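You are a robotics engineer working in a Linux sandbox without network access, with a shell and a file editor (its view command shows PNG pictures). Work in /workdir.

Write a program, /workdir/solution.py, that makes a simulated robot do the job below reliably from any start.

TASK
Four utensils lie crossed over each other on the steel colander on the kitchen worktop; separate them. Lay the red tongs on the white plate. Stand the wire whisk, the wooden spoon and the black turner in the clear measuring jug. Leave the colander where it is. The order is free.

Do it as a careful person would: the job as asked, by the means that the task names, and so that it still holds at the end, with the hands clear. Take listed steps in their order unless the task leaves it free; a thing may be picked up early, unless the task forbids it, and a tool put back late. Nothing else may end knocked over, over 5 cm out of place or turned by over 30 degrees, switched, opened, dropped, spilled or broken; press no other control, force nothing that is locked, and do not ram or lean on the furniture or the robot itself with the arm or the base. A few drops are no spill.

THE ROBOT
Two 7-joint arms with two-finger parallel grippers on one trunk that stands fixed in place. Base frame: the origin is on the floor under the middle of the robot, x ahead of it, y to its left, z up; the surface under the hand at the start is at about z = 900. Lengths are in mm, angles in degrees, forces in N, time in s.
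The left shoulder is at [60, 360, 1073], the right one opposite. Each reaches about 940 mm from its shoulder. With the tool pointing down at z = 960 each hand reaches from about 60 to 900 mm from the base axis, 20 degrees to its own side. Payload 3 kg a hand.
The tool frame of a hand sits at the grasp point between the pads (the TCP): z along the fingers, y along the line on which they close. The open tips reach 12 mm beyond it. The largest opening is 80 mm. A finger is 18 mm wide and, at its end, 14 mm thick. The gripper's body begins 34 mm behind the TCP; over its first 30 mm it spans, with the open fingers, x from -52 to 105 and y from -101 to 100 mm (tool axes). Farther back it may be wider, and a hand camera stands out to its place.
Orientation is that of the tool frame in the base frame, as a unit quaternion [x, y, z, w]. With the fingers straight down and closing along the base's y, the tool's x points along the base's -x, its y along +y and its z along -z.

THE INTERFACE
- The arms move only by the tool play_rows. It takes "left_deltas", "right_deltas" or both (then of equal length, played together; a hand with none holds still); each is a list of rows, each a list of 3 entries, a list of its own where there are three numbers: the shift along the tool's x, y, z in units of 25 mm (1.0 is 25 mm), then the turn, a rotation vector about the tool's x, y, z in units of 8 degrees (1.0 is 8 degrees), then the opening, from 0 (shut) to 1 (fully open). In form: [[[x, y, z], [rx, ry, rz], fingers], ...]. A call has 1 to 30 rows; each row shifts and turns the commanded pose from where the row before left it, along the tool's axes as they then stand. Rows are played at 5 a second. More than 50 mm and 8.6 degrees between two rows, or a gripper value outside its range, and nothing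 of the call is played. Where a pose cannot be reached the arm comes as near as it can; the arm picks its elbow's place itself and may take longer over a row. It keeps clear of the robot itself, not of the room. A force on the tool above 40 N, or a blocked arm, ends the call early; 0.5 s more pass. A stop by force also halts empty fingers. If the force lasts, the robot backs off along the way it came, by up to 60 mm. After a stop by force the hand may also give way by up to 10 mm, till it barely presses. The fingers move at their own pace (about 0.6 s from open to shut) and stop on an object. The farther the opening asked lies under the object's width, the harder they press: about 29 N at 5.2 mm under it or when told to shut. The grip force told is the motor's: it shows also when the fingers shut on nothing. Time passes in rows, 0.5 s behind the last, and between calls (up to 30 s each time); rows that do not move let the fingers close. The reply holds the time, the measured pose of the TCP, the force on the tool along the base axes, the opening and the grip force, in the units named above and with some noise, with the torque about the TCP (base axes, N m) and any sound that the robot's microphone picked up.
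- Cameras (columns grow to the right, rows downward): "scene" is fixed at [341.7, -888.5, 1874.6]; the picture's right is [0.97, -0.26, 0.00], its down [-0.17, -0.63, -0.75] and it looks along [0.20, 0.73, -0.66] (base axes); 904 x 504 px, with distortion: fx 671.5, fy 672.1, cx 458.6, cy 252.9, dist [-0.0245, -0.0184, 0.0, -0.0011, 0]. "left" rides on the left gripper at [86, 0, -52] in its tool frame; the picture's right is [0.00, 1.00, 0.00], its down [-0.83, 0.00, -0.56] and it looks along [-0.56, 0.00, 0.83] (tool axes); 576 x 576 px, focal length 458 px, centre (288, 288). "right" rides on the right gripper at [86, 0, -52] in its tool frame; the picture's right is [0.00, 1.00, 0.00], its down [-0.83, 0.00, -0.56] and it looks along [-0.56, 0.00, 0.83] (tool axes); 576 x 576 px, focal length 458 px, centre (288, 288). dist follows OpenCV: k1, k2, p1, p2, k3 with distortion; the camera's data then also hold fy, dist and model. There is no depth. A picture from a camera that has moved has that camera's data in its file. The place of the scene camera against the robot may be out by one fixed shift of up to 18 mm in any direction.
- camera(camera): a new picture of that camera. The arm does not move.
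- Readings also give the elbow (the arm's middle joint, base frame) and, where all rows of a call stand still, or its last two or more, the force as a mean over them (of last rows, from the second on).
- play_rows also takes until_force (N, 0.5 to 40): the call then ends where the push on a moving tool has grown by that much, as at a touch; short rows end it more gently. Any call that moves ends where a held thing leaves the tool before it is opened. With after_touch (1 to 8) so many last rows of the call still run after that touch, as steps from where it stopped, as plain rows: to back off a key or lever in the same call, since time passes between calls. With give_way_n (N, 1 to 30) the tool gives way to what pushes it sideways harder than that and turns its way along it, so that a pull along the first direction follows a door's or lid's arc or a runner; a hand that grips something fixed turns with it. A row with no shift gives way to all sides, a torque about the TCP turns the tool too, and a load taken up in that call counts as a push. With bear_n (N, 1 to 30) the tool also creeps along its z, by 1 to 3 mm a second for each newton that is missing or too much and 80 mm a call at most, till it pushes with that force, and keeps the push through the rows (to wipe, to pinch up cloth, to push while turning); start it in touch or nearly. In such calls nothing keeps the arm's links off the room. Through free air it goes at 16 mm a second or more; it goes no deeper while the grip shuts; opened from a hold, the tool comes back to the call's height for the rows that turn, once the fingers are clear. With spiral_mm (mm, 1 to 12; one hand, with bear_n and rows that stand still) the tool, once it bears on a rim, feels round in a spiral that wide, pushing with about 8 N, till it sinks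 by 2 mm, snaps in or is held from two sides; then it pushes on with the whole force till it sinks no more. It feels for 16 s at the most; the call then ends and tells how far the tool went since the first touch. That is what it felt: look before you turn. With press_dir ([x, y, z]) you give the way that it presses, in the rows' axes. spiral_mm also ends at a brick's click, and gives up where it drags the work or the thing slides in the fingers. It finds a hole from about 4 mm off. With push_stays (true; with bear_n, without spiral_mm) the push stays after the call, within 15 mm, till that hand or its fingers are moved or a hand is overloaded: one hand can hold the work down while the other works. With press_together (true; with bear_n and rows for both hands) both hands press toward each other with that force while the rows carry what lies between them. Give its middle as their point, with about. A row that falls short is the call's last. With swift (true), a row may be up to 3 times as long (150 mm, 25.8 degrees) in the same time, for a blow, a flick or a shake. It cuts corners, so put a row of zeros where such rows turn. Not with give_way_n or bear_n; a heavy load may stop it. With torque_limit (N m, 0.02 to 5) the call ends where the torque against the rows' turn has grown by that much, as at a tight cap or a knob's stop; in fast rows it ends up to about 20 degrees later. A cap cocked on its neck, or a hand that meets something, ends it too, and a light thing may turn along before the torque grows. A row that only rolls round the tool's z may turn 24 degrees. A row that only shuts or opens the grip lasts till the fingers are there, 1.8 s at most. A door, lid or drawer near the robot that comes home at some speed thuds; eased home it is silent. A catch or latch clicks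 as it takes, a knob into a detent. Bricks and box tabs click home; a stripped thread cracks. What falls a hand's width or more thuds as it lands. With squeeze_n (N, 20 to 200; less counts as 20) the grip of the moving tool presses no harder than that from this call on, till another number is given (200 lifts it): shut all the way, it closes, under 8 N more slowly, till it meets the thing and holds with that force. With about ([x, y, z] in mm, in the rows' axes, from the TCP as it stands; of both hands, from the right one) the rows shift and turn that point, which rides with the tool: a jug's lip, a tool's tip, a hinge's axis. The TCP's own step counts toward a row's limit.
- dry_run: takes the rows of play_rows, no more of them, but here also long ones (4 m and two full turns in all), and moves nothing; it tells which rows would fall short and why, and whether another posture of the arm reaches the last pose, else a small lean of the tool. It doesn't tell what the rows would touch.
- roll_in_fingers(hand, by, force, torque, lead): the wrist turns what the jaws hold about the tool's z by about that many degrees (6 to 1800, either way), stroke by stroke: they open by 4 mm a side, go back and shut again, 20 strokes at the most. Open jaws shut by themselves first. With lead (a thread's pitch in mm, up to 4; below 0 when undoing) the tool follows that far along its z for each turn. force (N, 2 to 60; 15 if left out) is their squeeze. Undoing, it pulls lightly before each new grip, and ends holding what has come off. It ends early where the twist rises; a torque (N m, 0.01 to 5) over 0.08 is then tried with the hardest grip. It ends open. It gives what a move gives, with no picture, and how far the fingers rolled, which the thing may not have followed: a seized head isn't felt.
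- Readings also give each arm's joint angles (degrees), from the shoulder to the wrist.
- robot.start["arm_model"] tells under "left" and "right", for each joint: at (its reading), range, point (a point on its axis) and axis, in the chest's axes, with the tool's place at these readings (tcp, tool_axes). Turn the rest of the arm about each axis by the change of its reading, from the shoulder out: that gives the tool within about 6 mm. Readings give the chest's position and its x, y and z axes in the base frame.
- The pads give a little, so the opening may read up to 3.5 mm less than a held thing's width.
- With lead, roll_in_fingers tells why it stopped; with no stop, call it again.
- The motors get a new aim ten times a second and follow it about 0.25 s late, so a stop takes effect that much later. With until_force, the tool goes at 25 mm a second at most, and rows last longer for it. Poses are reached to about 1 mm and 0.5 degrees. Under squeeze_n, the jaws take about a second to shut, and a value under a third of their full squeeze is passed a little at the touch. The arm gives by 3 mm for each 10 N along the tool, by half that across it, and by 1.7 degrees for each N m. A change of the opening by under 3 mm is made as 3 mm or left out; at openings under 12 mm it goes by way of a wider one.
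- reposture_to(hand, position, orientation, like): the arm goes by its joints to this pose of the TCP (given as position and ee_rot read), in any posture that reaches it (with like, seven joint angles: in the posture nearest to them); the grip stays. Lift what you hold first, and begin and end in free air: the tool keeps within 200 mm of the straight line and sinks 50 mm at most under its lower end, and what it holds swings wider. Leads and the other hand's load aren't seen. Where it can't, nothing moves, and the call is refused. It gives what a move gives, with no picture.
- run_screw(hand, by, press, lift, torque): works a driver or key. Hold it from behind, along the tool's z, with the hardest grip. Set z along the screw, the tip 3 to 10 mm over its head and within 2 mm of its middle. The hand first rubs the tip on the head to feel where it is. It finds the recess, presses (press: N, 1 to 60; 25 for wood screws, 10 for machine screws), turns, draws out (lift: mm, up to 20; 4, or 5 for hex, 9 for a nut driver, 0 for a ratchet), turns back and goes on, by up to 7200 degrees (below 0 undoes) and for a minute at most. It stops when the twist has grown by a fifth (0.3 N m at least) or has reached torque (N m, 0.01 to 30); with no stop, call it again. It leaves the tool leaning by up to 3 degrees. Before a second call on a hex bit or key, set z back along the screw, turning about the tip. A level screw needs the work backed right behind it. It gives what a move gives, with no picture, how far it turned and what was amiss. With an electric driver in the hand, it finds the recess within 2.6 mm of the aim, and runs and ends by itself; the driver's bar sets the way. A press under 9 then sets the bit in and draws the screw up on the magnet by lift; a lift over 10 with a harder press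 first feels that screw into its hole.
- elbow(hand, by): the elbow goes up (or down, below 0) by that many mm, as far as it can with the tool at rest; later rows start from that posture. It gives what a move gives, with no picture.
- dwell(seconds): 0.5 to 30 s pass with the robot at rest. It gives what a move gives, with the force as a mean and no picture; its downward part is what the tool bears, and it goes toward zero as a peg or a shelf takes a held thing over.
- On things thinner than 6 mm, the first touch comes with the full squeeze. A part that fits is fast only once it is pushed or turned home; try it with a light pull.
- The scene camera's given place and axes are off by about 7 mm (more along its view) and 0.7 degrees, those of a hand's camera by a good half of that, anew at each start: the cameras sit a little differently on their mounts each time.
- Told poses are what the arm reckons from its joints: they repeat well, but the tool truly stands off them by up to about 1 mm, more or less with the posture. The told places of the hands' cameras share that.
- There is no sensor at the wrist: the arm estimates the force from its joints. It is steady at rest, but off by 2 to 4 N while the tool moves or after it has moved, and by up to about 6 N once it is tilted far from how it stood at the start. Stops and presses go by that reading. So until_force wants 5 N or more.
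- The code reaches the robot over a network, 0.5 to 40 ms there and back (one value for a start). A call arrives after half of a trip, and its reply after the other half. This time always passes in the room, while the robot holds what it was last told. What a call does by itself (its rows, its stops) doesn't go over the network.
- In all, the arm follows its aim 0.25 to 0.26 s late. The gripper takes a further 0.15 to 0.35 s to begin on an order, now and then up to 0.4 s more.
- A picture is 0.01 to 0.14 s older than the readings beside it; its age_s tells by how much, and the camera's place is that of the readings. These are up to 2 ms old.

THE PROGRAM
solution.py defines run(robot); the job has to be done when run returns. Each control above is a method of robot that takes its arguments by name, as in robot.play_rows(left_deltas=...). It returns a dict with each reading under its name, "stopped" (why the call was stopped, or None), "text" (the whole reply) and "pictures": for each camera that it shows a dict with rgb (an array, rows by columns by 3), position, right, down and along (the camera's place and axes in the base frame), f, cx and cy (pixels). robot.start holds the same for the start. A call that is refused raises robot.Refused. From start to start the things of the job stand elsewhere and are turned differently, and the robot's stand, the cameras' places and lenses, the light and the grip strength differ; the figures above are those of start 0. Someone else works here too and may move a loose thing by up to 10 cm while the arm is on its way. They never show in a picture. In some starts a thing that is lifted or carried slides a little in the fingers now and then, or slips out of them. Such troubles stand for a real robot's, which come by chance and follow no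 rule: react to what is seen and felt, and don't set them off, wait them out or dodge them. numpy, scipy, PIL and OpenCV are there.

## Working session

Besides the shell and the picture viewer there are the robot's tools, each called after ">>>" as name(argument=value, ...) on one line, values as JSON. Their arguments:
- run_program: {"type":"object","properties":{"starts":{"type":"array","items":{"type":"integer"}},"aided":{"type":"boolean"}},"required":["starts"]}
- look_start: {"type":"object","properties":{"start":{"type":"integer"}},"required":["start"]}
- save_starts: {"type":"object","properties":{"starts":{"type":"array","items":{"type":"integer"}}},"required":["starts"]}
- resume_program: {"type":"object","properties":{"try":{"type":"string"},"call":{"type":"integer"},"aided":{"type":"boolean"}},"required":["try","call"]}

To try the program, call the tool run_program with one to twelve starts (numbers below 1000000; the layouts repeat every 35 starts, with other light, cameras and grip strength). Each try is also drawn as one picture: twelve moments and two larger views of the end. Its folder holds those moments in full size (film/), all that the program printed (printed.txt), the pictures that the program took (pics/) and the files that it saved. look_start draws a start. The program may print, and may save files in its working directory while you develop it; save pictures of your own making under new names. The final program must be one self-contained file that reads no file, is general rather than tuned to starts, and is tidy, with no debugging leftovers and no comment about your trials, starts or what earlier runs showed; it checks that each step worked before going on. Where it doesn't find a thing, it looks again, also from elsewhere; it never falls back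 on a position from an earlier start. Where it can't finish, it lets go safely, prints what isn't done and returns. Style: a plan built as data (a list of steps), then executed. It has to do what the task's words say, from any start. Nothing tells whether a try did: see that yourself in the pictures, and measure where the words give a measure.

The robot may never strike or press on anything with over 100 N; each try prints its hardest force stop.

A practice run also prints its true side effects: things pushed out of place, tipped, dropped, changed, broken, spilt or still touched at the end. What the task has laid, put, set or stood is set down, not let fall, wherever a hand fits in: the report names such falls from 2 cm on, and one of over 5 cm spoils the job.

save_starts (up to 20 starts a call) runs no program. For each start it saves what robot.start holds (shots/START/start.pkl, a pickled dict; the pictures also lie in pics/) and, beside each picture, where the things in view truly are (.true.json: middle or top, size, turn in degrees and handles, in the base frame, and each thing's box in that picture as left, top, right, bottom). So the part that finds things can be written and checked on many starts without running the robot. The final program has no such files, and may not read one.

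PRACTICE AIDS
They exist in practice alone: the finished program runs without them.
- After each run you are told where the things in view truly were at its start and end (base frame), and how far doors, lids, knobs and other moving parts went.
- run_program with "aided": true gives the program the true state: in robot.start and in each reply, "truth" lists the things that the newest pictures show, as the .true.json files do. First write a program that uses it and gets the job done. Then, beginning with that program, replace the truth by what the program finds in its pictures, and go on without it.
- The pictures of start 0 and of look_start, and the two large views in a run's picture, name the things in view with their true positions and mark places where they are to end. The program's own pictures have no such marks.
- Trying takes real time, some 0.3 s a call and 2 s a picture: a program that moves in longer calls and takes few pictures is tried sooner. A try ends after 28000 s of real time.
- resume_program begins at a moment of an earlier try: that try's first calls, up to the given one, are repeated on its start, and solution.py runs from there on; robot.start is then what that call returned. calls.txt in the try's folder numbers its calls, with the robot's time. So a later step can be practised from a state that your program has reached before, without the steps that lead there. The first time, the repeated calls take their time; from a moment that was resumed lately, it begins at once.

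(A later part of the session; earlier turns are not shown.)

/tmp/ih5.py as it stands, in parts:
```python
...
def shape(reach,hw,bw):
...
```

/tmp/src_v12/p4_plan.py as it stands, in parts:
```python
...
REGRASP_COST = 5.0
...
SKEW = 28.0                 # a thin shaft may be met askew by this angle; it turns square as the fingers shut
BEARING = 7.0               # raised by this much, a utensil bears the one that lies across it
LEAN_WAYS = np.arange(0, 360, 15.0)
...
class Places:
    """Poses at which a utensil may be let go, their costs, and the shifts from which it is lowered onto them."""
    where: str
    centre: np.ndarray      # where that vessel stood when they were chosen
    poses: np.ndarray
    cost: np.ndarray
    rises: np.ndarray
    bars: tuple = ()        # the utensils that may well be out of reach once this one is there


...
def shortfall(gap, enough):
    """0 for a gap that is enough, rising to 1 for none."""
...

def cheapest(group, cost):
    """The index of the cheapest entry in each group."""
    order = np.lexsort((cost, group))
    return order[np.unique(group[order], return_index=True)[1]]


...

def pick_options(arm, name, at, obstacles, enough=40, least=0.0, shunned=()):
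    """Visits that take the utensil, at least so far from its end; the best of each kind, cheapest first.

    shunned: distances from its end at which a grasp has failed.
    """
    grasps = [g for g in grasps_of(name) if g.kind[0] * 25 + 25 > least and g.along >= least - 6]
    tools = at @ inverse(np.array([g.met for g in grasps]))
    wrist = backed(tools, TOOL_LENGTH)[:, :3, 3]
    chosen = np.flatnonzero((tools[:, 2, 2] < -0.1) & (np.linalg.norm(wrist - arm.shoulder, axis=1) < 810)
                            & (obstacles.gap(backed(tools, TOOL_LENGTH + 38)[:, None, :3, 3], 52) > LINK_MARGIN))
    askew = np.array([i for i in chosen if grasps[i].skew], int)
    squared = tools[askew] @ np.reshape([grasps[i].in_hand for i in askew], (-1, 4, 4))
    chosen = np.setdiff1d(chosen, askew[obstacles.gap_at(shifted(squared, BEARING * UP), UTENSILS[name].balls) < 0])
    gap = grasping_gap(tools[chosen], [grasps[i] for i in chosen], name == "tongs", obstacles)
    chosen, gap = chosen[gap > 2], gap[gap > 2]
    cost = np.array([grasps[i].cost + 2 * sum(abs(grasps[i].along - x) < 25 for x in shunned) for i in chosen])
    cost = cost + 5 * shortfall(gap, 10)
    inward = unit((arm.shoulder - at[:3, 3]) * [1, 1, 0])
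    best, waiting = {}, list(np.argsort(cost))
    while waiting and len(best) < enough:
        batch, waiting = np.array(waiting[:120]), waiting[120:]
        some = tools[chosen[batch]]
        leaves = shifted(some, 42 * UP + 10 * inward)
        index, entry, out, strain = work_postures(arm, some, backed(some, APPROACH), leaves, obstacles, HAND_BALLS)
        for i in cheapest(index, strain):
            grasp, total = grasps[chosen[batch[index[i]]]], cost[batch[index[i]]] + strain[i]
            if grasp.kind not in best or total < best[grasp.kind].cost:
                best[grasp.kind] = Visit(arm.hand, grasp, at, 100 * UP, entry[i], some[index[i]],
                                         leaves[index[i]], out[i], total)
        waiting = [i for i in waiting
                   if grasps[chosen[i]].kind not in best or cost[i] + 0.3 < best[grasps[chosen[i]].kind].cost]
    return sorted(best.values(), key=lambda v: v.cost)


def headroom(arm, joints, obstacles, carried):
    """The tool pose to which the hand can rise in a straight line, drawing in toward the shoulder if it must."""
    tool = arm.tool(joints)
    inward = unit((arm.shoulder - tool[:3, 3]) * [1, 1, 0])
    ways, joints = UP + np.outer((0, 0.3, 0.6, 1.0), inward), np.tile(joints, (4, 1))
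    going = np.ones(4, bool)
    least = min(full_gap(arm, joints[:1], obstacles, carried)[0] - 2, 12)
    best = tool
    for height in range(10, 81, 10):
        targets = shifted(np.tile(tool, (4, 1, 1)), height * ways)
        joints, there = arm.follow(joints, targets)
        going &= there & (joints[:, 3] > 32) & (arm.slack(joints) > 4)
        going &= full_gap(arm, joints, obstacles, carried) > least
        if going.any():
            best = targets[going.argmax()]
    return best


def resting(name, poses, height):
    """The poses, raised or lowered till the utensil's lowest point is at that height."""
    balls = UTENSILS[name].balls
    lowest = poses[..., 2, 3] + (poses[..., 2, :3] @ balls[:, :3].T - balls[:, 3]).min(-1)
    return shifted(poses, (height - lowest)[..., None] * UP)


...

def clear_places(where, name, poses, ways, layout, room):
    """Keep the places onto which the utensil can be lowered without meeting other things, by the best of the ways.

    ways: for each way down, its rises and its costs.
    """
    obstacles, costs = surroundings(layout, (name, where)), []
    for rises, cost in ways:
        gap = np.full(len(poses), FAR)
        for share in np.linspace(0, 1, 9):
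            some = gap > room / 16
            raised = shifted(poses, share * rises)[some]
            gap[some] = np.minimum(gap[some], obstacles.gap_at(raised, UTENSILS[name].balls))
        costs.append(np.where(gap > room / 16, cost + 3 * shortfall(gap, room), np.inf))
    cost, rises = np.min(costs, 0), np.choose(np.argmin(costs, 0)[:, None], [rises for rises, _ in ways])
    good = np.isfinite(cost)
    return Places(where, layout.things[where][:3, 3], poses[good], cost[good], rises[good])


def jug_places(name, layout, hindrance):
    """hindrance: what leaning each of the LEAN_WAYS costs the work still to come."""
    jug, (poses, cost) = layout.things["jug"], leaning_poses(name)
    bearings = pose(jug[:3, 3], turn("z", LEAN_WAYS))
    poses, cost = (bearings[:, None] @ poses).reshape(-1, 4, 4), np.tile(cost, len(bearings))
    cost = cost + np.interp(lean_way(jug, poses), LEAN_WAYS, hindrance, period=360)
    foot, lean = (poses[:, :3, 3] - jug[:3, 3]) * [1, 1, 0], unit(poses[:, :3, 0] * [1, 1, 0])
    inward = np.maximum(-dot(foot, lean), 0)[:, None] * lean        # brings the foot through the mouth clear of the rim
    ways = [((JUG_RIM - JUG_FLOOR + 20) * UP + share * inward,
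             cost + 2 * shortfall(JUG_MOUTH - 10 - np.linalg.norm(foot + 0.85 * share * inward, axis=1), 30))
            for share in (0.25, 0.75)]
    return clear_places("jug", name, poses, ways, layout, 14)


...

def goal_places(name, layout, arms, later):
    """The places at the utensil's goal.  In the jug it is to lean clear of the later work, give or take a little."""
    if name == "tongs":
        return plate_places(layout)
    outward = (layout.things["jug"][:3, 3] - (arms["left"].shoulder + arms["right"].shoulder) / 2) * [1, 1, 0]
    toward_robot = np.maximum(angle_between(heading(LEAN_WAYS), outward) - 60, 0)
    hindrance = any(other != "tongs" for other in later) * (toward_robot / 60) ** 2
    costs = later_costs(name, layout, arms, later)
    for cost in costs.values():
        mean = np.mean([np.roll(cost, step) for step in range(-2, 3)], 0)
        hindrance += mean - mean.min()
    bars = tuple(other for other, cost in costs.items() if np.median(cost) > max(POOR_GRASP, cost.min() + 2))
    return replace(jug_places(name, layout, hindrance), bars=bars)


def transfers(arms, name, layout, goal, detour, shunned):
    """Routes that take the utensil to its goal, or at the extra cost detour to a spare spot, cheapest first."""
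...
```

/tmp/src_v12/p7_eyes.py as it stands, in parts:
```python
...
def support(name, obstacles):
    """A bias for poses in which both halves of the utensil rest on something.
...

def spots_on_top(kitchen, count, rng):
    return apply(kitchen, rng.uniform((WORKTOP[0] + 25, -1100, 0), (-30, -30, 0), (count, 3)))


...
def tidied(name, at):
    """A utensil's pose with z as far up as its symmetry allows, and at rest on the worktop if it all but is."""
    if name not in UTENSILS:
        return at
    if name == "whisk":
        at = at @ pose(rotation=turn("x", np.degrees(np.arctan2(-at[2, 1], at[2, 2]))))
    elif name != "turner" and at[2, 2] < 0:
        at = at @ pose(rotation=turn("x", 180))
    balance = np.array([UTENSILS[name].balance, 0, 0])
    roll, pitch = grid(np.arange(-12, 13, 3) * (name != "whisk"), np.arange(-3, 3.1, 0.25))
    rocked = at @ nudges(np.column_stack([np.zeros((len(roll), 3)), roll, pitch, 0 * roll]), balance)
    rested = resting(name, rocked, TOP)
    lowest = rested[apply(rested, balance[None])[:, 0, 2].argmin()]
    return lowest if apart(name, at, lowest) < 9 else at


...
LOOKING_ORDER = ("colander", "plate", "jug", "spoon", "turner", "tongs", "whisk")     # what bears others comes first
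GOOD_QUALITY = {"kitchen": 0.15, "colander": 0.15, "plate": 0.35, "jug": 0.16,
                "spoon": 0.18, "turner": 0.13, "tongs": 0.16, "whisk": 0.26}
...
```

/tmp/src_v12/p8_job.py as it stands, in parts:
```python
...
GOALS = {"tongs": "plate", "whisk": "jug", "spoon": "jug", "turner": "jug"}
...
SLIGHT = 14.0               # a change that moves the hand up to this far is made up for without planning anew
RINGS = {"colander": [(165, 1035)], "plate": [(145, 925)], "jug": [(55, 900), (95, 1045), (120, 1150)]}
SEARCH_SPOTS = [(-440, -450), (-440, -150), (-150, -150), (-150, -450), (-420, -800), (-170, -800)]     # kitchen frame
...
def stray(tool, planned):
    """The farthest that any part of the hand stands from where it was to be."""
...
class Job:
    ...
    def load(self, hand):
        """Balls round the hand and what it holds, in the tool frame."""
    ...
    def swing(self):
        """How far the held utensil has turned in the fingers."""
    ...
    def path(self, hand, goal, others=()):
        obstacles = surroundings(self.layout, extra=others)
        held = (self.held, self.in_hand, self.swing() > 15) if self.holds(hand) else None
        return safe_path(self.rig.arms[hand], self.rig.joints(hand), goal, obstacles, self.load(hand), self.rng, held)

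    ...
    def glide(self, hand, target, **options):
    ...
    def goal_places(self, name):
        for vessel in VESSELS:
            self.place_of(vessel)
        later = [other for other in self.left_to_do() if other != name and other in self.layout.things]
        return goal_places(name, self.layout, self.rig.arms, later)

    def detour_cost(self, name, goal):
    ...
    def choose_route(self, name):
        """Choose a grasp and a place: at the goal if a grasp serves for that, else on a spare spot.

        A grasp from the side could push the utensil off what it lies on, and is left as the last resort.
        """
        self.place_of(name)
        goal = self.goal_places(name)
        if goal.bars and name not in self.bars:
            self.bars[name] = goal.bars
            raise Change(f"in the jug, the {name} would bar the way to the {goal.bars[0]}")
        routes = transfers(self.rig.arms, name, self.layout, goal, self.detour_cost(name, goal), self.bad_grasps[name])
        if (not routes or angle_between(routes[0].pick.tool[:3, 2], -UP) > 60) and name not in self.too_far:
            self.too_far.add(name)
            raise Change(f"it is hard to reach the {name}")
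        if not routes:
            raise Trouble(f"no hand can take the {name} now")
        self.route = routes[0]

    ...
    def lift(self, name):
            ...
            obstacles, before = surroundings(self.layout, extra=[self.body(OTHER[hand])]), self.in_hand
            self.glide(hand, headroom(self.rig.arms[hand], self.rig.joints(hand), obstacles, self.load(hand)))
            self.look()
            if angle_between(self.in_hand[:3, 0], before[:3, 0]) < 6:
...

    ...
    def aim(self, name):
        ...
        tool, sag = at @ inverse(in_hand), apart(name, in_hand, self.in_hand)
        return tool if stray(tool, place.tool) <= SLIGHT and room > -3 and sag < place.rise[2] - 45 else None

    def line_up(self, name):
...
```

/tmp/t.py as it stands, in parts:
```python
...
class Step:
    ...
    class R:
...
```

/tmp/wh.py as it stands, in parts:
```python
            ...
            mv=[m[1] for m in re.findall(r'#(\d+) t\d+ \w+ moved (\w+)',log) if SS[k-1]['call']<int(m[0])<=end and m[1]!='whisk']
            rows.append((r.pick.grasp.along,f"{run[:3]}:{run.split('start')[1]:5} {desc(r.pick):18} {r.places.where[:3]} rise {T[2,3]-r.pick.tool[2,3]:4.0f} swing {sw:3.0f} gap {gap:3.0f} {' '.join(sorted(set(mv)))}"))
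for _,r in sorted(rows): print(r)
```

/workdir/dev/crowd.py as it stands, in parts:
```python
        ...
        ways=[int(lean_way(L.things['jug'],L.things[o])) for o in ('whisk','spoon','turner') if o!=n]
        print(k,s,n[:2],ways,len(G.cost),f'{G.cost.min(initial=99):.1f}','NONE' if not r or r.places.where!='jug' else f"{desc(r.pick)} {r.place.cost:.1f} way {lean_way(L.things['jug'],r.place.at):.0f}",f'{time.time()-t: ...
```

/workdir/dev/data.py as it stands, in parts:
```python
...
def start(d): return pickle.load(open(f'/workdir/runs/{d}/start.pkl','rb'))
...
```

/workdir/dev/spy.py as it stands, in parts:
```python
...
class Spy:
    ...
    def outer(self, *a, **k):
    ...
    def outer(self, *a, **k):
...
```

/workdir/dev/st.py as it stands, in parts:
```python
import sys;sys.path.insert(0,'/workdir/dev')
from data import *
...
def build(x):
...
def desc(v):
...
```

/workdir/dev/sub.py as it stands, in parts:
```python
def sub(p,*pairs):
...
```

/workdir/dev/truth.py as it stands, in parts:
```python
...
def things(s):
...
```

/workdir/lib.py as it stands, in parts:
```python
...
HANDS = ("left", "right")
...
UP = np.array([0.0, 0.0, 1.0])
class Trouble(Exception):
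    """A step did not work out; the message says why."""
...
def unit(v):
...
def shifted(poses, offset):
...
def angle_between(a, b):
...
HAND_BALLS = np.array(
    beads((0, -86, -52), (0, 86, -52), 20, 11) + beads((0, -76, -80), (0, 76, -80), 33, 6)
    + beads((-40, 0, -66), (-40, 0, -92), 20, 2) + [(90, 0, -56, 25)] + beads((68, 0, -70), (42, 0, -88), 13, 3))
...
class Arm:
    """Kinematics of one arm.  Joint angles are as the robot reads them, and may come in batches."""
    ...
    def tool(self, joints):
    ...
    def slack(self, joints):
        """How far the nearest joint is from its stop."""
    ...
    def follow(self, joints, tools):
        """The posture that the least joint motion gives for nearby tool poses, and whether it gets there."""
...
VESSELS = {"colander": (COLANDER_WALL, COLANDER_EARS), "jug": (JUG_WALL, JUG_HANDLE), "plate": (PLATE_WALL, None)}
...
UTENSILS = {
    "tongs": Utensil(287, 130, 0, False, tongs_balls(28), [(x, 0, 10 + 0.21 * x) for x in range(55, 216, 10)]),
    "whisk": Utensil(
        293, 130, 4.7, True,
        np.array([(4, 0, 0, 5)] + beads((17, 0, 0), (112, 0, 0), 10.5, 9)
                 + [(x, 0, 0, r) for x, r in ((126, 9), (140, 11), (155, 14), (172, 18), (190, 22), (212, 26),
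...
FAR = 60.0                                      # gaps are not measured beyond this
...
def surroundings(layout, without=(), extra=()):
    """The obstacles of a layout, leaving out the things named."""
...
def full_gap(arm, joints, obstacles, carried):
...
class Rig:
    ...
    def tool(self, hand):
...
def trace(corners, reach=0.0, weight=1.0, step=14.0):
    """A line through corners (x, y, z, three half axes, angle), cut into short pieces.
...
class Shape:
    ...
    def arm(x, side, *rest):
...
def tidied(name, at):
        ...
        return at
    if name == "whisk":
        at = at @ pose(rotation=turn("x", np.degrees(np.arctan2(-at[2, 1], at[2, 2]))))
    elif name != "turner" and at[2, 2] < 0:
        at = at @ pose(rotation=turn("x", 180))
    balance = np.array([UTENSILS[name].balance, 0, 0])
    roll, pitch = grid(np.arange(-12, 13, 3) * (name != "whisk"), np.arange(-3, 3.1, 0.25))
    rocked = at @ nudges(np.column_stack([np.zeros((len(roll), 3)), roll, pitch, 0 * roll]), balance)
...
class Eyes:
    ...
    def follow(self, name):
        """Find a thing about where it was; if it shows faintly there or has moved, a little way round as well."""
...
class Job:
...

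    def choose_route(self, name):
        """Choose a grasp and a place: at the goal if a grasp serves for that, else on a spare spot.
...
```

```bash
cd /workdir && export OMP_NUM_THREADS=1 OPENBLAS_NUM_THREADS=1 && python3 - <<'EOF'
import sys;sys.path.insert(0,'dev')
from sub import sub
s=open('src/p4_plan.py').read()
a=s.index('def headroom');b=s.index('def resting')
s=s[:a]+s[b:]
new='''def headroom(arm, joints, obstacles, carried, height):
    """For each posture, the shift by which the hand can rise toward this height, drawing in as little as it must."""
    tools, least = arm.tool(joints), np.minimum(full_gap(arm, joints, obstacles, carried) - 2, 12)
    ways = UP + np.multiply.outer((1.0, 0.6, 0.3, 0), unit((arm.shoulder - tools[:, :3, 3]) * [1, 1, 0]))
    joints, going, best = np.tile(joints, (len(ways), 1, 1)), np.ones(ways.shape[:2], bool), np.zeros(ways.shape[1:])
    for shifts in np.linspace(0, height * ways, 9)[1:]:
        joints, there = arm.follow(joints, shifted(tools, shifts))
        going &= there & (joints[..., 3] > 32) & (arm.slack(joints) > 4)
        going &= full_gap(arm, joints, obstacles, carried) > least
        for shift, goes in zip(shifts, going):
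            best[goes] = shift[goes]
    return best


'''
s=s.replace('def pick_options(',new+'def pick_options(')
open('src/p4_plan.py','w').write(s)
sub('src/p8_job.py',('''            self.glide(hand, headroom(self.rig.arms[hand], self.rig.joints(hand), obstacles, self.load(hand)))
''','''            rise = headroom(self.rig.arms[hand], self.rig.joints(hand)[None], obstacles, self.load(hand), 80)[0]
            self.glide(hand, shifted(self.rig.tool(hand), rise))
'''))
EOF
python3 build.py
sed -e 's|            rows.append((r.pick.grasp.along,f"|            arm=Arm(h,start(run));hr=headroom(arm,r.pick.exit[None],surroundings(S["layout"]),HAND_BALLS,160)[0]\n            rows.append((hr[2],f"hr {hr[2]:4.0f} {np.hypot(*hr[:2]):4.0f} |' /tmp/wh.py > /tmp/wh2.py; python3 /tmp/wh2.py
```

```text
hr    0    0 022:107   r216p-20r10:2.1    jug rise  202 swing  16 gap  60 
hr    0    0 026:92    r240p-10r-40:2.6   spa rise   73 swing  25 gap   2 
hr   20    0 014:29    r215p10r40:3.5     jug rise   72 swing   1 gap  60 
hr   20    0 016:56    r240p0r-40:2.4     jug rise   73 swing  26 gap  -3 jug
hr   20    0 020:134   r215p10r40:2.4     jug rise   71 swing   2 gap  59 
hr   20    0 020:68    r215p-10r40:1.8    jug rise   63 swing   0 gap  56 
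hr   20    0 022:57    r240p-10r-40:2.5   jug rise   63 swing   1 gap  51 jug
hr   20    0 026:1002  r240p-10r-40:2.5   spa rise   61 swing  18 gap   8 
hr   20    0 026:22    r240p-10r-40:2.5   spa rise   72 swing  28 gap  -3 
hr   20    0 026:57    r240p-10r-40:2.5   spa rise   62 swing   1 gap  47 
hr   40   40 020:73    r250p0r40:2.9      jug rise  143 swing  49 gap  -3 spoon
hr   40   40 025:38    r250p0r40:2.9      jug rise  140 swing  40 gap  12 turner
hr   40   40 026:64    r151p10r40:2.4     spa rise   81 swing   1 gap  60 
hr   80   80 020:205   r240p-10r40:3.2    jug rise  121 swing   1 gap  60 
hr  100  100 025:64    r165p-10r50:2.6    spa rise  122 swing   1 gap  60 
hr  120  120 025:65    r175p0r50:1.9      spa rise  123 swing   1 gap  60 
hr  140  140 022:62    l163p30r0:0.9      spa rise  192 swing  18 gap  60 
hr  160   48 016:59    r203p-20r0:1.5     jug rise  202 swing  16 gap  60 
hr  160   96 020:109   l240p0r-20:2.0     jug rise  122 swing   1 gap  60 
hr  160   96 020:72    r231p-20r-20:2.3   jug rise  123 swing   1 gap  60 
hr  160   96 020:76    r230p0r-20:1.9     jug rise  200 swing  19 gap  60 
hr  160   96 022:1002  l251p-30r20:2.7    jug rise  211 swing  53 gap  26 
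hr  160   96 022:69    r152p20r20:1.0     spa rise  122 swing   1 gap  60 
hr  160   96 022:72    r231p-20r-20:2.3   jug rise  122 swing   1 gap  60 
hr  160   96 025:1002  l251p-30r20:2.7    jug rise  212 swing  43 gap  55 
hr  160   96 025:39    l240p0r-20:2.0     jug rise  122 swing   6 gap  60 
hr  160   96 025:57    l251p-30r20:2.7    jug rise  122 swing   2 gap  60 
hr  160   96 026:37    r231p-20r-10:2.3   jug rise  202 swing   6 gap  60 
hr  160  160 014:19    r230p10r30:2.3     jug rise  180 swing  22 gap  60 
hr  160  160 014:20    r240p10r30:2.3     jug rise  123 swing   1 gap  60 
hr  160  160 016:58    r250p0r30:2.5      jug rise  202 swing  32 gap  60 
hr  160  160 016:60    l240p0r-40:2.4     jug rise  131 swing  30 gap  35 
hr  160  160 016:61    r229p20r20:2.1     jug rise  122 swing   1 gap  60 
hr  160  160 016:66    r215p-10r30:1.8    jug rise  202 swing  46 gap  56 
hr  160  160 016:67    r215p10r30:1.4     jug rise  172 swing  23 gap  60 
hr  160  160 020:84    r230p10r30:1.9     jug rise  202 swing  41 gap  60 
hr  160  160 022:1003  r215p10r30:1.8     jug rise  171 swing  24 gap  60 
hr  160  160 022:92    l251p-30r20:2.7    jug rise  203 swing  35 gap  60 
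hr  160  160 025:92    l251p-30r20:2.7    jug rise  201 swing  31 gap  60 
```

```bash
cd /workdir && export OMP_NUM_THREADS=1 OPENBLAS_NUM_THREADS=1 && python3 - <<'EOF'
import sys;sys.path.insert(0,'dev')
from sub import sub
sub('src/p4_plan.py',('''        for i in cheapest(index, strain):
            grasp, total = grasps[chosen[batch[index[i]]]], cost[batch[index[i]]] + strain[i]
            if grasp.kind''','''        easiest = cheapest(index, strain)
        for i, rise in zip(easiest, headroom(arm, out[easiest], obstacles, HAND_BALLS, SAG)[:, 2]):
            grasp, total = grasps[chosen[batch[index[i]]]], cost[batch[index[i]]] + strain[i]
            total += (1 - rise / SAG) * ((grasp.along - UTENSILS[name].balance) / 40) ** 2
            if grasp.kind'''),
('''BEARING = 7.0 ''','''SAG = 120.0                 # held far from its balance, a utensil may sink so much that it takes this much more rise
BEARING = 7.0 '''))
EOF
python3 build.py; (python3 dev/feas.py $(seq 0 2 34) > /tmp/feas_b0.txt 2>&1 & python3 dev/feas.py $(seq 1 2 33) > /tmp/feas_b1.txt 2>&1; wait); sort -n /tmp/feas_a?.txt | sed 's/| [0-9]*s$//' > /tmp/fa; sort -n /tmp/feas_b?.txt | sed 's/| [0-9]*s$//' > /tmp/fb; diff /tmp/fa /tmp/fb | grep '^[<>]' | sort -s -k2,2n; tail -3 /tmp/feas_b0.txt
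```

```text
< 0 | to r165p30r-10:1.1>pl1.3 | wh l190p0r-20:0.8>ju2.3/29 | sp l181p-20r20:0.2>ju4.2/14 | tu l201p-30r0:0.5>ju3.4/22 
> 0 | to r155p30r-10:1.5>pl1.5 | wh l190p0r-20:0.8>ju2.3/29 | sp l181p-20r20:0.4>ju4.2/14 | tu l201p-30r0:0.5>ju3.4/22 
< 3 | to r165p-30r0:0.5>pl1.4 | wh r251p-30r50:3.5>ju2.3/28 | sp r180p10r30:1.0>ju6.1/14 | tu r181p10r40:3.1>ju6.6/8 
> 3 | to r155p-40r0:0.8>pl1.4 | wh r251p-30r50:3.5>ju2.3/28 | sp r180p10r30:1.1>ju6.1/14 | tu r181p10r40:3.2>ju6.6/8 
< 5 | to r165p-20r0:0.2>pl0.5 | wh r240p-10r10:2.2>ju2.0/28 | sp r201p0r10:0.3>ju4.6/14 | tu r181p0r20:1.3>ju3.7/12 
> 5 | to r165p-20r0:0.2>pl0.5 | wh r240p-10r10:2.2>ju2.0/28 | sp r201p0r10:0.3>ju4.6/14 | tu r181p10r30:1.6>ju3.7/13 
< 6 | to r174p20r-30:5.2>sp1.7 | wh r240p-10r-20:2.2>ju2.1/29 | sp r201p-30r0:0.5>ju5.0/24 | tu r201p-20r-10:0.6>ju3.8/13 
> 6 | to r155p10r-30:5.6>sp1.7 | wh r240p-10r-20:2.2>ju2.1/29 | sp r201p-30r0:0.5>ju5.0/24 | tu r201p-20r-10:0.6>ju3.8/13 
< 7 | to r165p-10r0:0.2>pl0.6 | wh r250p0r30:2.6>ju2.1/28 | sp r201p0r20:1.3>ju3.9/14 | tu l181p10r0:0.2>ju3.9/12 
> 7 | to r165p-10r0:0.2>pl0.6 | wh r250p0r30:2.6>ju2.1/28 | sp r181p0r20:0.6>ju5.3/13 | tu l181p10r0:0.2>ju4.6/10 
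< 9 | to l95p0r0:0.3>pl0.7 | wh r230p0r20:1.8>ju2.3/26 | sp r201p10r0:1.4>ju6.6/13 | tu r201p10r10:1.1>ju6.4/13 
> 9 | to l95p0r0:0.3>pl0.7 | wh r230p0r20:1.8>ju2.3/26 | sp r201p10r0:1.9>ju6.6/13 | tu r201p10r10:1.1>ju6.4/13 
< 11 | to l165p-10r0:0.2>pl0.5 | wh r250p0r40:2.7>ju2.3/29 | sp r201p10r20:0.5>ju5.4/14 | tu l181p10r0:0.2>ju5.7/12 
> 11 | to l165p-10r0:0.2>pl0.5 | wh r250p0r50:2.9>ju2.4/28 | sp r201p10r20:0.5>ju5.8/11 | tu l181p10r0:0.2>ju5.9/12 
< 12 | to r85p20r-20:2.0>pl2.4 | wh l250p-10r-20:2.4>ju2.3/29 | sp l201p-20r-10:0.5>ju3.3/24 | tu l201p-30r0:1.0>ju3.7/13 
> 12 | to r95p20r-20:2.8>pl2.1 | wh l250p-10r-20:2.4>ju2.6/29 | sp l201p-30r0:0.5>ju3.9/24 | tu l181p-30r10:1.2>ju4.0/13 
< 14 | to r155p10r0:0.1>pl0.4 | wh r249p20r20:3.2>ju1.9/29 | sp r181p-10r20:0.9>ju4.2/14 | tu l181p10r0:0.2>ju6.1/12 
> 14 | to r155p10r0:0.1>pl0.4 | wh r251p-30r50:3.3>ju1.9/28 | sp r181p-10r20:1.0>ju3.7/14 | tu r181p10r0:0.2>ju5.7/12 
< 17 | to r165p-10r0:0.2>pl0.6 | wh r249p20r20:3.2>ju1.9/29 | sp r201p0r20:1.6>ju3.7/14 | tu l181p10r-10:0.5>ju4.9/14 
> 17 | to r165p-10r0:0.2>pl0.6 | wh r251p-30r50:3.3>ju2.0/28 | sp r182p-10r30:1.8>ju3.9/14 | tu r181p10r0:0.2>ju4.7/12 
< 18 | to l95p-30r0:0.5>pl0.8 | wh l240p-10r-20:2.2>ju2.1/28 | sp l181p-20r10:0.2>ju3.9/14 | tu l181p-20r10:1.0>ju4.3/14 
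> 18 | to l165p-30r10:0.5>pl1.6 | wh l240p-10r-20:2.2>ju2.1/28 | sp l181p-20r10:0.2>ju3.9/14 | tu l181p-30r20:1.6>ju4.1/14 
< 20 | to r155p20r0:0.2>pl0.8 | wh r249p20r30:3.0>ju2.3/28 | sp r201p0r10:2.4>ju4.8/13 | tu r201p10r10:0.8>ju5.7/13 
> 20 | to r155p20r0:0.2>pl0.8 | wh r249p20r30:3.0>ju2.3/28 | sp r181p10r0:0.2>ju7.1/13 | tu r201p10r10:0.8>ju5.7/13 
< 21 | to l165p-30r0:0.4>pl0.8 | wh l251p-30r10:2.6>ju2.1/29 | sp r201p-30r0:0.5>ju3.3/24 | tu r201p-40r20:1.5>ju3.8/13 
> 21 | to l175p-40r0:0.8>pl0.7 | wh l251p-30r10:2.6>ju2.1/29 | sp l181p-20r20:0.4>ju3.6/10 | tu r201p-40r20:2.5>ju3.8/14 
< 22 | to l185p-30r0:0.7>pl0.8 | whisk BARS ('turner',) | wh r251p-30r0:2.5>ju2.2/29 | spoon BARS ('turner',) | sp r201p-30r10:1.0>ju8.9/24 | tu r203p-40r30s28:6.5>ju3.9/13 
> 22 | to l165p-40r0:0.9>pl1.1 | whisk BARS ('turner',) | wh r251p-30r0:2.5>ju2.2/29 | spoon BARS ('turner',) | sp r181p0r20:0.7>ju9.8/13 | tu r201p-40r30s28:6.1>ju4.5/12 
< 23 | to r165p-10r0:0.2>pl0.7 | wh r251p-30r50:3.3>ju2.0/28 | sp r201p0r20:1.4>ju3.6/14 | tu l181p10r0:0.2>ju3.9/12 
> 23 | to r165p-10r0:0.2>pl0.7 | wh r251p-30r50:3.3>ju2.0/28 | sp r181p0r20:0.6>ju5.6/13 | tu l181p10r0:0.2>ju4.0/12 
< 24 | to r165p-20r0:0.3>pl0.3 | wh r240p-10r0:2.0>ju1.9/29 | sp r201p0r10:0.4>ju4.2/24 | tu r181p-40r0:0.5>ju4.3/13 
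> 24 | to r165p-20r0:0.3>pl0.3 | wh r240p-10r0:2.0>ju1.9/29 | sp r201p0r10:0.4>ju4.2/24 | tu r181p-40r10:0.7>ju3.9/13 
< 25 | to r75p30r-20:1.7>pl2.3 | wh l251p-20r-30:2.7>ju1.9/29 | sp r201p-30r0:0.6>ju4.8/24 | tu r191p-30r0:0.8>ju4.6/14 
> 25 | to r93p30r-20:3.1>pl1.5 | wh l251p-20r-30:2.7>ju1.9/29 | sp r203p-30r-10:0.8>ju5.2/24 | tu r191p-30r-10:0.8>ju4.4/13 
< 26 | to r155p10r0:0.1>pl0.4 | wh r249p20r20:3.2>ju2.0/29 | sp r182p-10r30:1.6>ju3.6/10 | tu r181p10r0:0.2>ju5.4/10 
> 26 | to r155p10r0:0.1>pl0.4 | wh r249p20r20:3.2>ju2.0/29 | sp r182p-10r30:1.7>ju3.6/10 | tu r181p10r0:0.2>ju5.4/10 
< 27 | to r75p30r0:0.8>pl0.9 | wh l28p0r-30:1.6>sp5.0 | sp NONE | tu l201p-30r-10:0.7>ju1.6/30 
> 27 | to r75p30r0:0.8>pl0.9 | wh l28p0r-30:1.6>sp5.0 | sp NONE | tu l201p-40r-20:1.4>ju1.8/26 
< 28 | to r165p-30r10:0.6>pl1.1 | wh r230p10r30:2.2>ju2.2/29 | sp r171p20r20:0.2>sp2.6 | tu r181p10r40:3.3>ju5.1/7 
> 28 | to r165p-30r10:0.9>pl1.1 | wh r230p0r40:2.4>ju2.4/29 | sp r181p20r20:0.4>sp2.6 | tu r181p10r40:3.8>ju5.0/8 
< 29 | to r165p-30r10:1.1>pl1.3 | wh NONE | sp r161p30r0:0.2>sp2.1 | tu r151p30r0:0.2>sp2.0 
> 29 | to r165p-30r10:1.7>pl1.3 | wh NONE | sp r161p30r0:0.2>sp2.1 | tu r151p30r0:0.2>sp2.0 
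< 30 | to r165p-30r10:0.6>pl1.0 | wh NONE | sp r181p30r0:0.2>sp2.5 | tu r151p20r0:0.3>sp2.0 
> 30 | to r165p-30r10:1.2>pl1.0 | wh NONE | sp r181p30r0:0.2>sp2.5 | tu r151p20r0:0.3>sp2.0 
< 31 | to r155p20r0:0.2>pl0.6 | wh r249p20r20:3.2>ju1.9/29 | sp r201p0r20:1.6>ju3.7/14 | tu l181p10r-10:0.5>ju4.9/14 
> 31 | to r155p20r0:0.2>pl0.6 | wh r251p-30r50:3.3>ju2.0/28 | sp r182p-10r30:1.8>ju3.9/14 | tu r181p10r0:0.2>ju4.7/12 
< 32 | to r165p-10r0:0.2>pl0.6 | wh r250p0r30:3.3>ju2.2/29 | sp r201p0r20:1.4>ju3.8/14 | tu r201p10r10:0.9>ju6.5/12 
> 32 | to r165p-10r0:0.2>pl0.6 | wh r250p0r30:3.3>ju2.2/29 | sp r201p10r20:0.7>ju5.2/14 | tu r201p10r10:0.9>ju6.5/12 
< 33 | to l95p-30r10:0.7>pl0.9 | wh r230p10r30:2.1>ju2.1/28 | sp r181p-10r20:0.9>ju4.0/13 | tu l181p30r0:0.3>sp1.5 
> 33 | to l95p-30r10:1.4>pl0.9 | wh l140p-10r30:0.6>sp1.5 | sp r181p-10r20:1.0>ju2.6/24 | tu r181p10r20:1.9>ju6.3/12 
30 | to r165p-30r10:1.2>pl1.0 | wh NONE | sp r181p30r0:0.2>sp2.5 | tu r151p20r0:0.3>sp2.0 | 28s
32 | to r165p-10r0:0.2>pl0.6 | wh r250p0r30:3.3>ju2.2/29 | sp r201p10r20:0.7>ju5.2/14 | tu r201p10r10:0.9>ju6.5/12 | 32s
34 | to r95p10r0:0.2>pl0.5 | wh r28p20r-30:1.7>sp4.2 | sp NONE | tu r201p0r-20:1.0>ju1.5/28 | 29s
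```

```bash
cd /workdir && export OMP_NUM_THREADS=1 OPENBLAS_NUM_THREADS=1 && python3 - <<'EOF'
import sys;sys.path.insert(0,'dev')
from sub import sub
sub('src/p4_plan.py',('''        easiest = cheapest(index, strain)
        for i, rise in zip(easiest, headroom(arm, out[easiest], obstacles, HAND_BALLS, SAG)[:, 2]):
            grasp, total = grasps[chosen[batch[index[i]]]], cost[batch[index[i]]] + strain[i]
            total += (1 - rise / SAG) * ((grasp.along - UTENSILS[name].balance) / 40) ** 2
            if grasp.kind''','''        if name == "whisk":
            lever = np.array([grasps[i].along for i in chosen[batch[index]]]) - UTENSILS[name].balance
            strain += (lever / 40) ** 2 * (1 - headroom(arm, out, obstacles, HAND_BALLS, SAG)[:, 2] / SAG)
        for i in cheapest(index, strain):
            grasp, total = grasps[chosen[batch[index[i]]]], cost[batch[index[i]]] + strain[i]
            if grasp.kind'''),
('''SAG = 120.0                 # held far from its balance, a utensil may sink so much that it takes this much more rise
''','''SAG = 120.0                 # the whisk turns in the fingers: held far from its balance, it needs this much more rise
'''))
EOF
python3 build.py; cat > /tmp/wh3.py <<'EOF'
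import sys,time,re;sys.path.insert(0,'/workdir/dev')
from st import *
for run in sys.argv[1:]:
    run=run.replace(':','_start');SS=pickle.load(open(f'/workdir/runs/{run}/trace.pkl','rb'))['states']
    k=[k for k,s in enumerate(SS) if s['step']=='lift' and s['args'][0]=='whisk'][0]
    s=[s for s in SS[:k] if s['step']=='choose_route'][-1];L=build(s)['layout'];arms={h:Arm(h,start(run)) for h in HANDS};t=time.time()
    later=[n for n in ('spoon','turner') if n in L.things and L.things[n][2,0]<0.5]
    G=goal_places('whisk',L,arms,later);R=transfers(arms,'whisk',L,G,G.cost.min(initial=FAR)+REGRASP_COST,())
    print(run,'was',desc(build(SS[k])['route'].pick),'now',*[f"{desc(r.pick)}>{r.places.where[:2]}{r.cost:.1f}" for r in R[:1]+[r for r in R if r.places.where!=R[0].places.where][:1]],G.bars,f'{time.time()-t:.0f}s',flush=True)
EOF
(python3 /tmp/wh3.py 022:107 026:92 014:29 016:56 020:134 020:68 022:57 > /tmp/a.txt 2>&1 & python3 /tmp/wh3.py 026:1002 020:73 025:38 020:205 020:84 016:58 022:92 > /tmp/b.txt 2>&1; wait); cat /tmp/a.txt /tmp/b.txt; cat runs/027_start1010/printed.txt
```

```text
022_start107 was r216p-20r10:2.1 now r216p-20r10:2.1>ju4.1 () 20s
026_start92 was r240p-10r-40:2.6 now l251p-30r20:2.7>ju4.5 ('turner',) 18s
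014_start29 was r215p10r40:3.5 now r140p10r40:1.0>sp8.9 r215p10r40:6.8>ju9.8 () 10s
016_start56 was r240p0r-40:2.4 now l251p-30r20:2.7>ju4.7 () 27s
020_start134 was r215p10r40:2.4 now r215p10r40:5.7>ju8.5 r140p10r40:1.2>sp8.9 () 11s
020_start68 was r215p-10r40:1.8 now r215p-10r40:5.8>ju7.8 () 23s
022_start57 was r240p-10r-40:2.5 now r251p-30r0:2.8>ju4.7 () 17s
026_start1002 was r240p-10r-40:2.5 now l251p-30r20:2.7>ju4.4 ('turner',) 19s
020_start73 was r250p0r40:2.9 now r251p-30r60:3.5>ju5.8 () 13s
025_start38 was r250p0r40:2.9 now r252p-40r60:3.9>ju6.1 () 13s
020_start205 was r240p-10r40:3.2 now r240p-10r40:5.1>ju7.1 () 10s
020_start84 was r230p10r30:1.9 now r230p10r30:1.9>ju3.7 () 31s
016_start58 was r250p0r30:2.5 now r250p0r30:2.5>ju4.5 () 23s
022_start92 was l251p-30r20:2.7 now l251p-30r20:2.7>ju4.4 ('turner',) 20s
Planning anew: it is hard to reach the whisk.
Planning anew: it is hard to reach the spoon.
Planning anew: the turner was laid down for a new grasp.
Planning anew: it is hard to reach the spoon.
Planning anew: the turner does not lie as it seemed to.
Trouble in lift: the turner slipped out of the fingers.
Planning anew: it is hard to reach the spoon.
Planning anew: it is hard to reach the spoon.
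Trouble in choose_route: no hand can take the spoon now.
Trouble in choose_route: no hand can take the spoon now.
Trouble in choose_route: no hand can take the spoon now.
Trouble in choose_route: no hand can take the spoon now.
Trouble in choose_route: no hand can take the spoon now.
Trouble in choose_route: no hand can take the spoon now.
Not done: spoon to the jug
```

```bash
cd /workdir && export OMP_NUM_THREADS=1 OPENBLAS_NUM_THREADS=1 && python3 - <<'EOF'
import sys;sys.path.insert(0,'dev')
from sub import sub
sub('src/p4_plan.py',
('''    cost = cost + 5 * shortfall(gap, 10)
''','''    cost = cost + 5 * shortfall(gap, 10) + 2 * is_sideways(tools[chosen])
'''),
('''def cheapest(group''','''def is_sideways(tools):
    """Whether the fingers come so much from the side that they could push a utensil off what it lies on."""
    return angle_between(tools[..., :3, 2], -UP) > 60


def cheapest(group'''),
('''    bars: tuple = ()        # the utensils''','''    brush: float = 0.0      # how far it may nudge other utensils aside on its way down
    bars: tuple = ()        # the utensils'''),
('''def clear_places(where, name, poses, ways, layout, room):''','''def clear_places(where, name, poses, ways, layout, room, brush=0.0):'''),
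('''    obstacles, costs = surroundings(layout, (name, where)), []
''','''    obstacles, least, costs = surroundings(layout, (name, where)), room / 16 - brush, []
'''),
('''            some = gap > room / 16
''','''            some = gap > least
'''),
('''np.where(gap > room / 16, cost + 3 * shortfall(gap, room), np.inf))''','''np.where(gap > least, cost + 3 * shortfall(gap, room) + 3 * (gap < 0), np.inf))'''),
('''poses[good], cost[good], rises[good])


def jug_places(name, layout, hindrance):''','''poses[good], cost[good], rises[good], brush)


def jug_places(name, layout, hindrance, brush):'''),
('''ways, layout, 14)''','''ways, layout, 14, brush)'''),
('''def goal_places(name, layout, arms, later):''','''def goal_places(name, layout, arms, later, brush=0.0):'''),
('''jug_places(name, layout, hindrance), bars''','''jug_places(name, layout, hindrance, brush), bars'''),
)
sub('src/p8_job.py',('self.swing() > 15','self.swing() > 10'),
('''        """Choose a grasp and a place: at the goal if a grasp serves for that, else on a spare spot.

        A grasp from the side could push the utensil off what it lies on, and is left as the last resort.
        """
''','''        """Choose a grasp, from the side only as the last resort, and a place: at the goal, else on a spare spot."""
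'''),
('angle_between(routes[0].pick.tool[:3, 2], -UP) > 60','is_sideways(routes[0].pick.tool)'))
EOF
python3 build.py; (for b in 0 4 8; do python3 dev/crowd.py run "(1,34)" $b; done > /tmp/a.txt 2>&1 & for b in 0 4 8; do python3 dev/crowd.py run "(0,56)" $b; done > /tmp/b.txt 2>&1; wait); cat /tmp/a.txt /tmp/b.txt; sort -n /tmp/crowd_a.txt /tmp/crowd_b.txt | head -80
```

```text
1 34 sp [-109, 90] 1458 1.5 NONE 6s
34 32 tu [121, -90] 278 1.2 NONE 7s
1 34 sp [-109, 90] 1842 1.5 r182p-10r0:3.0 10.2 way 164 5s
34 32 tu [121, -90] 684 1.2 r201p-10r0:0.7 10.6 way -120 5s
1 34 sp [-109, 90] 2528 1.5 r201p0r0:2.7 10.7 way 118 5s
34 32 tu [121, -90] 1541 1.2 r201p-10r0:0.7 10.6 way -120 6s
0 34 sp [-89, 93] 678 2.5 r202p-10r0:3.2 7.9 way 60 3s
56 19 tu [128, -86] 192 1.9 NONE 5s
0 34 sp [-89, 93] 1212 2.5 r202p-10r0:3.2 7.9 way 60 5s
56 19 tu [128, -86] 597 1.9 r202p-10r180:4.3 14.3 way -162 4s
0 34 sp [-89, 93] 2443 2.5 r202p-10r0:3.2 7.9 way 60 6s
56 19 tu [128, -86] 1360 1.9 r202p-10r180:4.5 11.8 way -135 5s
0 34 sp [-89, 93] 114 2.5 r202p-10r0:3.2 7.9 way 60 2s
0 34 sp [-89, 93] 678 2.5 r202p-10r0:3.2 7.9 way 60 3s
1 34 sp [-109, 90] 1458 1.5 NONE 6s
1 34 sp [-109, 90] 313 1.5 NONE 3s
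2 0 tu [-25, 142] 211 3.1 r182p-20r0:0.6 5.0 way -91 6s
2 0 tu [-25, 142] 60 3.1 r182p-20r0:0.6 5.0 way -91 4s
3 1 tu [-55, 149] 201 3.0 r181p0r180:3.8 5.9 way -153 4s
3 1 tu [-55, 149] 66 3.0 r181p0r180:3.8 6.2 way -170 2s
4 2 tu [-31, 137] 283 3.0 r191p0r180:3.8 4.9 way -155 3s
4 2 tu [-31, 137] 73 3.0 r191p0r180:3.8 4.9 way -155 1s
5 3 sp [-53, 84] 156 2.0 r201p0r0:2.7 4.1 way 178 1s
5 3 sp [-53, 84] 691 2.0 r201p0r0:2.7 4.1 way 178 3s
6 4 tu [30, -99] 111 2.3 r201p0r180:3.9 3.7 way 115 1s
6 4 tu [30, -99] 481 2.3 r201p0r180:3.9 3.7 way 115 2s
7 5 tu [-100, 69] 107 2.3 r201p-10r0:0.6 4.0 way 136 1s
7 5 tu [-100, 69] 584 2.3 r201p-10r0:0.6 4.0 way 136 3s
8 6 tu [-27, 174] 423 2.3 r201p0r180:3.9 3.3 way 55 2s
8 6 tu [-27, 174] 92 2.3 r201p0r180:3.9 3.3 way 55 1s
9 7 tu [-170, 22] 146 1.9 r201p-10r0:0.6 3.5 way 59 2s
9 7 tu [-170, 22] 716 1.9 r201p-10r0:0.6 3.5 way 59 4s
10 8 tu [-12, 148] 211 2.6 r201p0r180:3.9 3.5 way -140 2s
10 8 tu [-12, 148] 51 2.6 r201p0r180:3.9 3.5 way -140 1s
11 9 tu [112, -77] 31 3.3 NONE 1s
11 9 tu [112, -77] 53 3.3 NONE 2s
12 10 tu [46, -86] 144 2.2 r201p0r180:3.9 3.6 way 129 1s
12 10 tu [46, -86] 675 2.2 r201p0r180:3.9 3.6 way 129 3s
13 11 sp [-60, 99] 1053 2.4 r201p0r0:2.7 3.9 way 164 5s
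13 11 sp [-60, 99] 182 2.4 r201p0r0:2.7 3.9 way 164 2s
14 12 tu [155, -13] 184 1.6 r201p0r0:0.4 3.9 way 29 2s
14 12 tu [155, -13] 821 1.6 r201p0r0:0.4 3.9 way 29 4s
15 13 sp [-36, 116] 1290 2.4 r201p0r0:2.7 4.4 way -167 6s
15 13 sp [-36, 116] 245 2.4 r201p0r0:2.7 4.4 way -167 2s
16 14 tu [-37, -6] 1539 1.2 r201p-10r0:1.0 2.6 way 87 8s
16 14 tu [-37, -6] 418 1.2 r201p-10r0:1.0 2.6 way 87 4s
17 15 sp [-46, 69] 168 1.5 r201p0r0:3.9 2.8 way 163 2s
17 15 sp [-46, 69] 645 1.5 r201p0r0:3.9 2.8 way 163 4s
18 16 wh [-49, 78] 240 2.6 r202p-10r0:1.2 3.5 way -161 4s
18 16 wh [-49, 78] 84 2.6 r202p-10r0:1.2 3.5 way -161 2s
19 17 tu [-108, 78] 287 2.3 r201p-10r0:0.6 5.3 way 136 3s
19 17 tu [-108, 78] 61 2.3 r201p-10r0:0.6 5.3 way 136 1s
20 18 tu [-116, -160] 128 2.3 l202p-20r0:1.6 3.2 way 47 2s
20 18 tu [-116, -160] 592 2.3 l202p-20r0:1.6 3.2 way 47 4s
21 19 tu [-60, -100] 193 1.9 r201p-10r-20:1.0 3.7 way 77 2s
21 19 tu [-60, -100] 815 1.9 r201p-10r-20:1.0 3.7 way 77 4s
22 20 tu [-107, 11] 136 2.8 r202p-10r180:5.7 3.6 way 115 2s
22 20 tu [-107, 11] 47 2.8 r202p-10r180:5.7 3.6 way 115 1s
23 21 tu [-25, 147] 22 3.3 l181p-10r-10:0.3 5.8 way -91 2s
23 21 tu [-25, 147] 77 3.3 l181p-10r-10:0.3 5.8 way -91 4s
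24 22 tu [-86, -133] 114 2.3 r202p-10r180:4.5 4.3 way 28 1s
24 22 tu [-86, -133] 561 2.3 r202p-10r180:4.5 4.3 way 28 2s
25 23 wh [-118, 0] 204 3.0 r190p0r0:0.5 4.4 way 128 2s
25 23 wh [-118, 0] 468 3.0 r190p0r0:0.5 4.4 way 128 3s
26 24 tu [-151, -31] 38 3.0 r201p0r180:3.9 4.5 way 70 1s
26 24 tu [-151, -31] 410 3.0 r201p0r180:3.9 4.5 way 70 2s
27 25 sp [-47, -68] 1162 2.4 l201p0r0:2.7 3.5 way 149 4s
27 25 sp [-47, -68] 216 2.4 l201p0r0:2.7 3.5 way 149 2s
28 26 tu [-127, 94] 398 2.5 r181p0r0:0.3 5.1 way -16 3s
28 26 tu [-127, 94] 71 2.5 r181p0r0:0.3 5.1 way -16 1s
29 27 tu [125, -69] 288 2.4 r201p-10r0:0.6 6.1 way 1 2s
29 27 tu [125, -69] 68 2.4 r201p-10r0:0.6 6.1 way 1 1s
30 28 tu [69, -127] 397 2.4 r182p-20r0:0.6 5.4 way -41 4s
30 28 tu [69, -127] 92 2.4 r182p-20r0:0.6 5.4 way -41 1s
31 29 tu [-110, -1] 154 1.4 r201p0r180:3.9 4.0 way 101 1s
31 29 tu [-110, -1] 502 1.4 r201p0r180:3.9 4.0 way 101 2s
32 30 sp [-57, -82] 1034 2.4 r201p0r0:2.7 3.8 way 134 4s
32 30 sp [-57, -82] 158 2.4 r201p0r0:2.7 3.8 way 134 2s
33 31 sp [-82, -99] 1400 2.4 r201p0r0:2.7 3.8 way 119 5s
33 31 sp [-82, -99] 255 2.4 r201p0r0:2.7 3.8 way 119 2s
34 32 tu [121, -90] 278 1.2 NONE 5s
34 32 tu [121, -90] 99 1.2 NONE 4s
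35 33 sp [-72, 53] 204 1.3 r202p-10r0:3.2 3.7 way 148 1s
35 33 sp [-72, 53] 840 1.3 r202p-10r0:3.2 3.7 way 148 3s
36 34 tu [-114, 66] 505 2.3 r181p0r0:0.3 5.4 way 179 3s
36 34 tu [-114, 66] 82 2.3 r181p0r0:0.3 5.4 way 179 1s
37 0 sp [-30, 148] 1094 2.9 r201p0r0:2.7 5.4 way 179 4s
37 0 sp [-30, 148] 204 2.9 r201p0r0:2.7 5.4 way 179 1s
38 1 tu [-44, 133] 316 2.3 r201p0r180:4.0 3.5 way -170 3s
38 1 tu [-44, 133] 78 2.3 r201p0r180:4.0 3.5 way -170 1s
39 2 tu [-31, 131] 29 3.1 r201p0r0:0.6 4.9 way -149 2s
39 2 tu [-31, 131] 98 3.1 r201p0r0:0.6 4.9 way -149 4s
```

```bash
cd /workdir && export OMP_NUM_THREADS=1 OPENBLAS_NUM_THREADS=1 && python3 build.py && for a in "1013 027_start1013" "1037 027_start1037"; do python3 dev/first.py $a; done; python3 - <<'EOF'
import sys;sys.path.insert(0,'dev')
from sub import sub
sub('src/p8_job.py',
('''        return goal_places(name, self.layout, self.rig.arms, later)
''','''        return goal_places(name, self.layout, self.rig.arms, later, BRUSH * min(self.detours[name], 2))
'''),
('''        if not routes:
            raise Trouble(f"no hand can take the {name} now")
''','''        if not routes or (routes[0].places.where not in VESSELS and self.detours[name] >= DETOURS):
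            raise Trouble(f"no hand can take the {name} to the {GOALS[name]} now")
'''),
('''        return tool if stray(tool, place.tool) <= SLIGHT and room > -3 and sag < place.rise[2] - 45 else None
''','''        fits = stray(tool, place.tool) <= SLIGHT and room > -3 - places.brush and sag < place.rise[2] - 45
        return tool if fits else None
'''),
('''RINGS = {''','''BRUSH = 4.0                 # after each new grasp, a utensil may nudge those in the jug this much farther aside
DETOURS = 4                 # how often one utensil may be laid down for a new grasp
RINGS = {'''))
sub('src/p7_eyes.py',
('''def spots_on_top(''','''def beside(others):
    """A bias against poses in which a vessel would stand in one of these others."""
    centres = np.reshape(others, (-1, 4, 4))[:, :3, 3]
    return lambda poses: -(np.linalg.norm(poses[:, None, :3, 3] - centres, axis=-1) < 150).sum(1)


def spots_on_top('''),
('''        if name not in UTENSILS:
            return no_bias
        return support(name, surroundings(self.layout, LOOKING_ORDER[LOOKING_ORDER.index(name):]))
''','''        later = LOOKING_ORDER[LOOKING_ORDER.index(name):]
        if name in VESSELS:
            return beside([at for other, at in self.layout.things.items() if other not in later])
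        return support(name, surroundings(self.layout, later))
'''),
('"colander": 0.15','"colander": 0.125'))
EOF
python3 build.py; echo; for a in "1013 027_start1013" "1037 027_start1037"; do python3 dev/first.py $a; done; ls shots | wc -l
```

```text
kitchen [980.5 434.9  -0. ] 0.4 true [980. 432.   0.] 0.0
colander (array([768. , -32.1,   0. ]), np.float64(-139.5), np.float32(0.21), np.float32(1.15), np.float64(0.31)) true [769. -34.   0.] -15.0 0.28 1.01 0.29
jug (array([656.5, 292.5,   0. ]), np.float64(110.9), np.float32(0.2), np.float32(1.12), np.float64(0.3)) true [459.2 -77.    0. ] 87.0 0.2 0.57 0.14
plate (array([715.9, 315.6,  -0. ]), np.float64(-153.5), np.float32(0.78), np.float32(1.1), np.float64(0.92)) true [717. 316.   0.] 0.0 0.77 1.12 0.92
kitchen [1080.1  279.6   -0. ] -0.1 true [1080.  282.    0.] 0.0
colander None true [886.  -9.   0.] -90.0 0.14 1.53 0.35
jug (array([ 601.8, -137.8,    0. ]), np.float64(-120.5), np.float32(0.45), np.float32(1.65), np.float64(0.78)) true [ 602.9 -137.3    0. ] -122.0 0.45 1.65 0.78
plate (array([628.5, 143.5,  -0. ]), np.float64(-10.4), np.float32(0.78), np.float32(1.32), np.float64(1.09)) true [630. 145.   0.] 0.0 0.72 1.35 1.06

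kitchen [980.5 434.9  -0. ] 0.4 true [980. 432.   0.] 0.0
colander (array([768. , -32.1,   0. ]), np.float64(-139.5), np.float32(0.21), np.float32(1.15), np.float64(0.31)) true [769. -34.   0.] -15.0 0.28 1.01 0.29
jug None true [459.2 -77.    0. ] 87.0 0.2 0.57 0.14
plate (array([715.9, 315.6,  -0. ]), np.float64(-153.5), np.float32(0.78), np.float32(1.1), np.float64(0.92)) true [717. 316.   0.] 0.0 0.77 1.12 0.92
kitchen [1080.1  279.6   -0. ] -0.1 true [1080.  282.    0.] 0.0
colander (array([880.2, -14.1,  -0. ]), np.float64(-92.0), np.float32(0.14), np.float32(1.53), np.float64(0.35)) true [886.  -9.   0.] -90.0 0.14 1.53 0.35
jug (array([ 601.6, -137.8,    0. ]), np.float64(-120.4), np.float32(0.45), np.float32(1.65), np.float64(0.78)) true [ 602.9 -137.3    0. ] -122.0 0.45 1.65 0.78
plate (array([628.5, 143.5,  -0. ]), np.float64(-10.4), np.float32(0.78), np.float32(1.32), np.float64(1.09)) true [630. 145.   0.] 0.0 0.72 1.35 1.06
41
```

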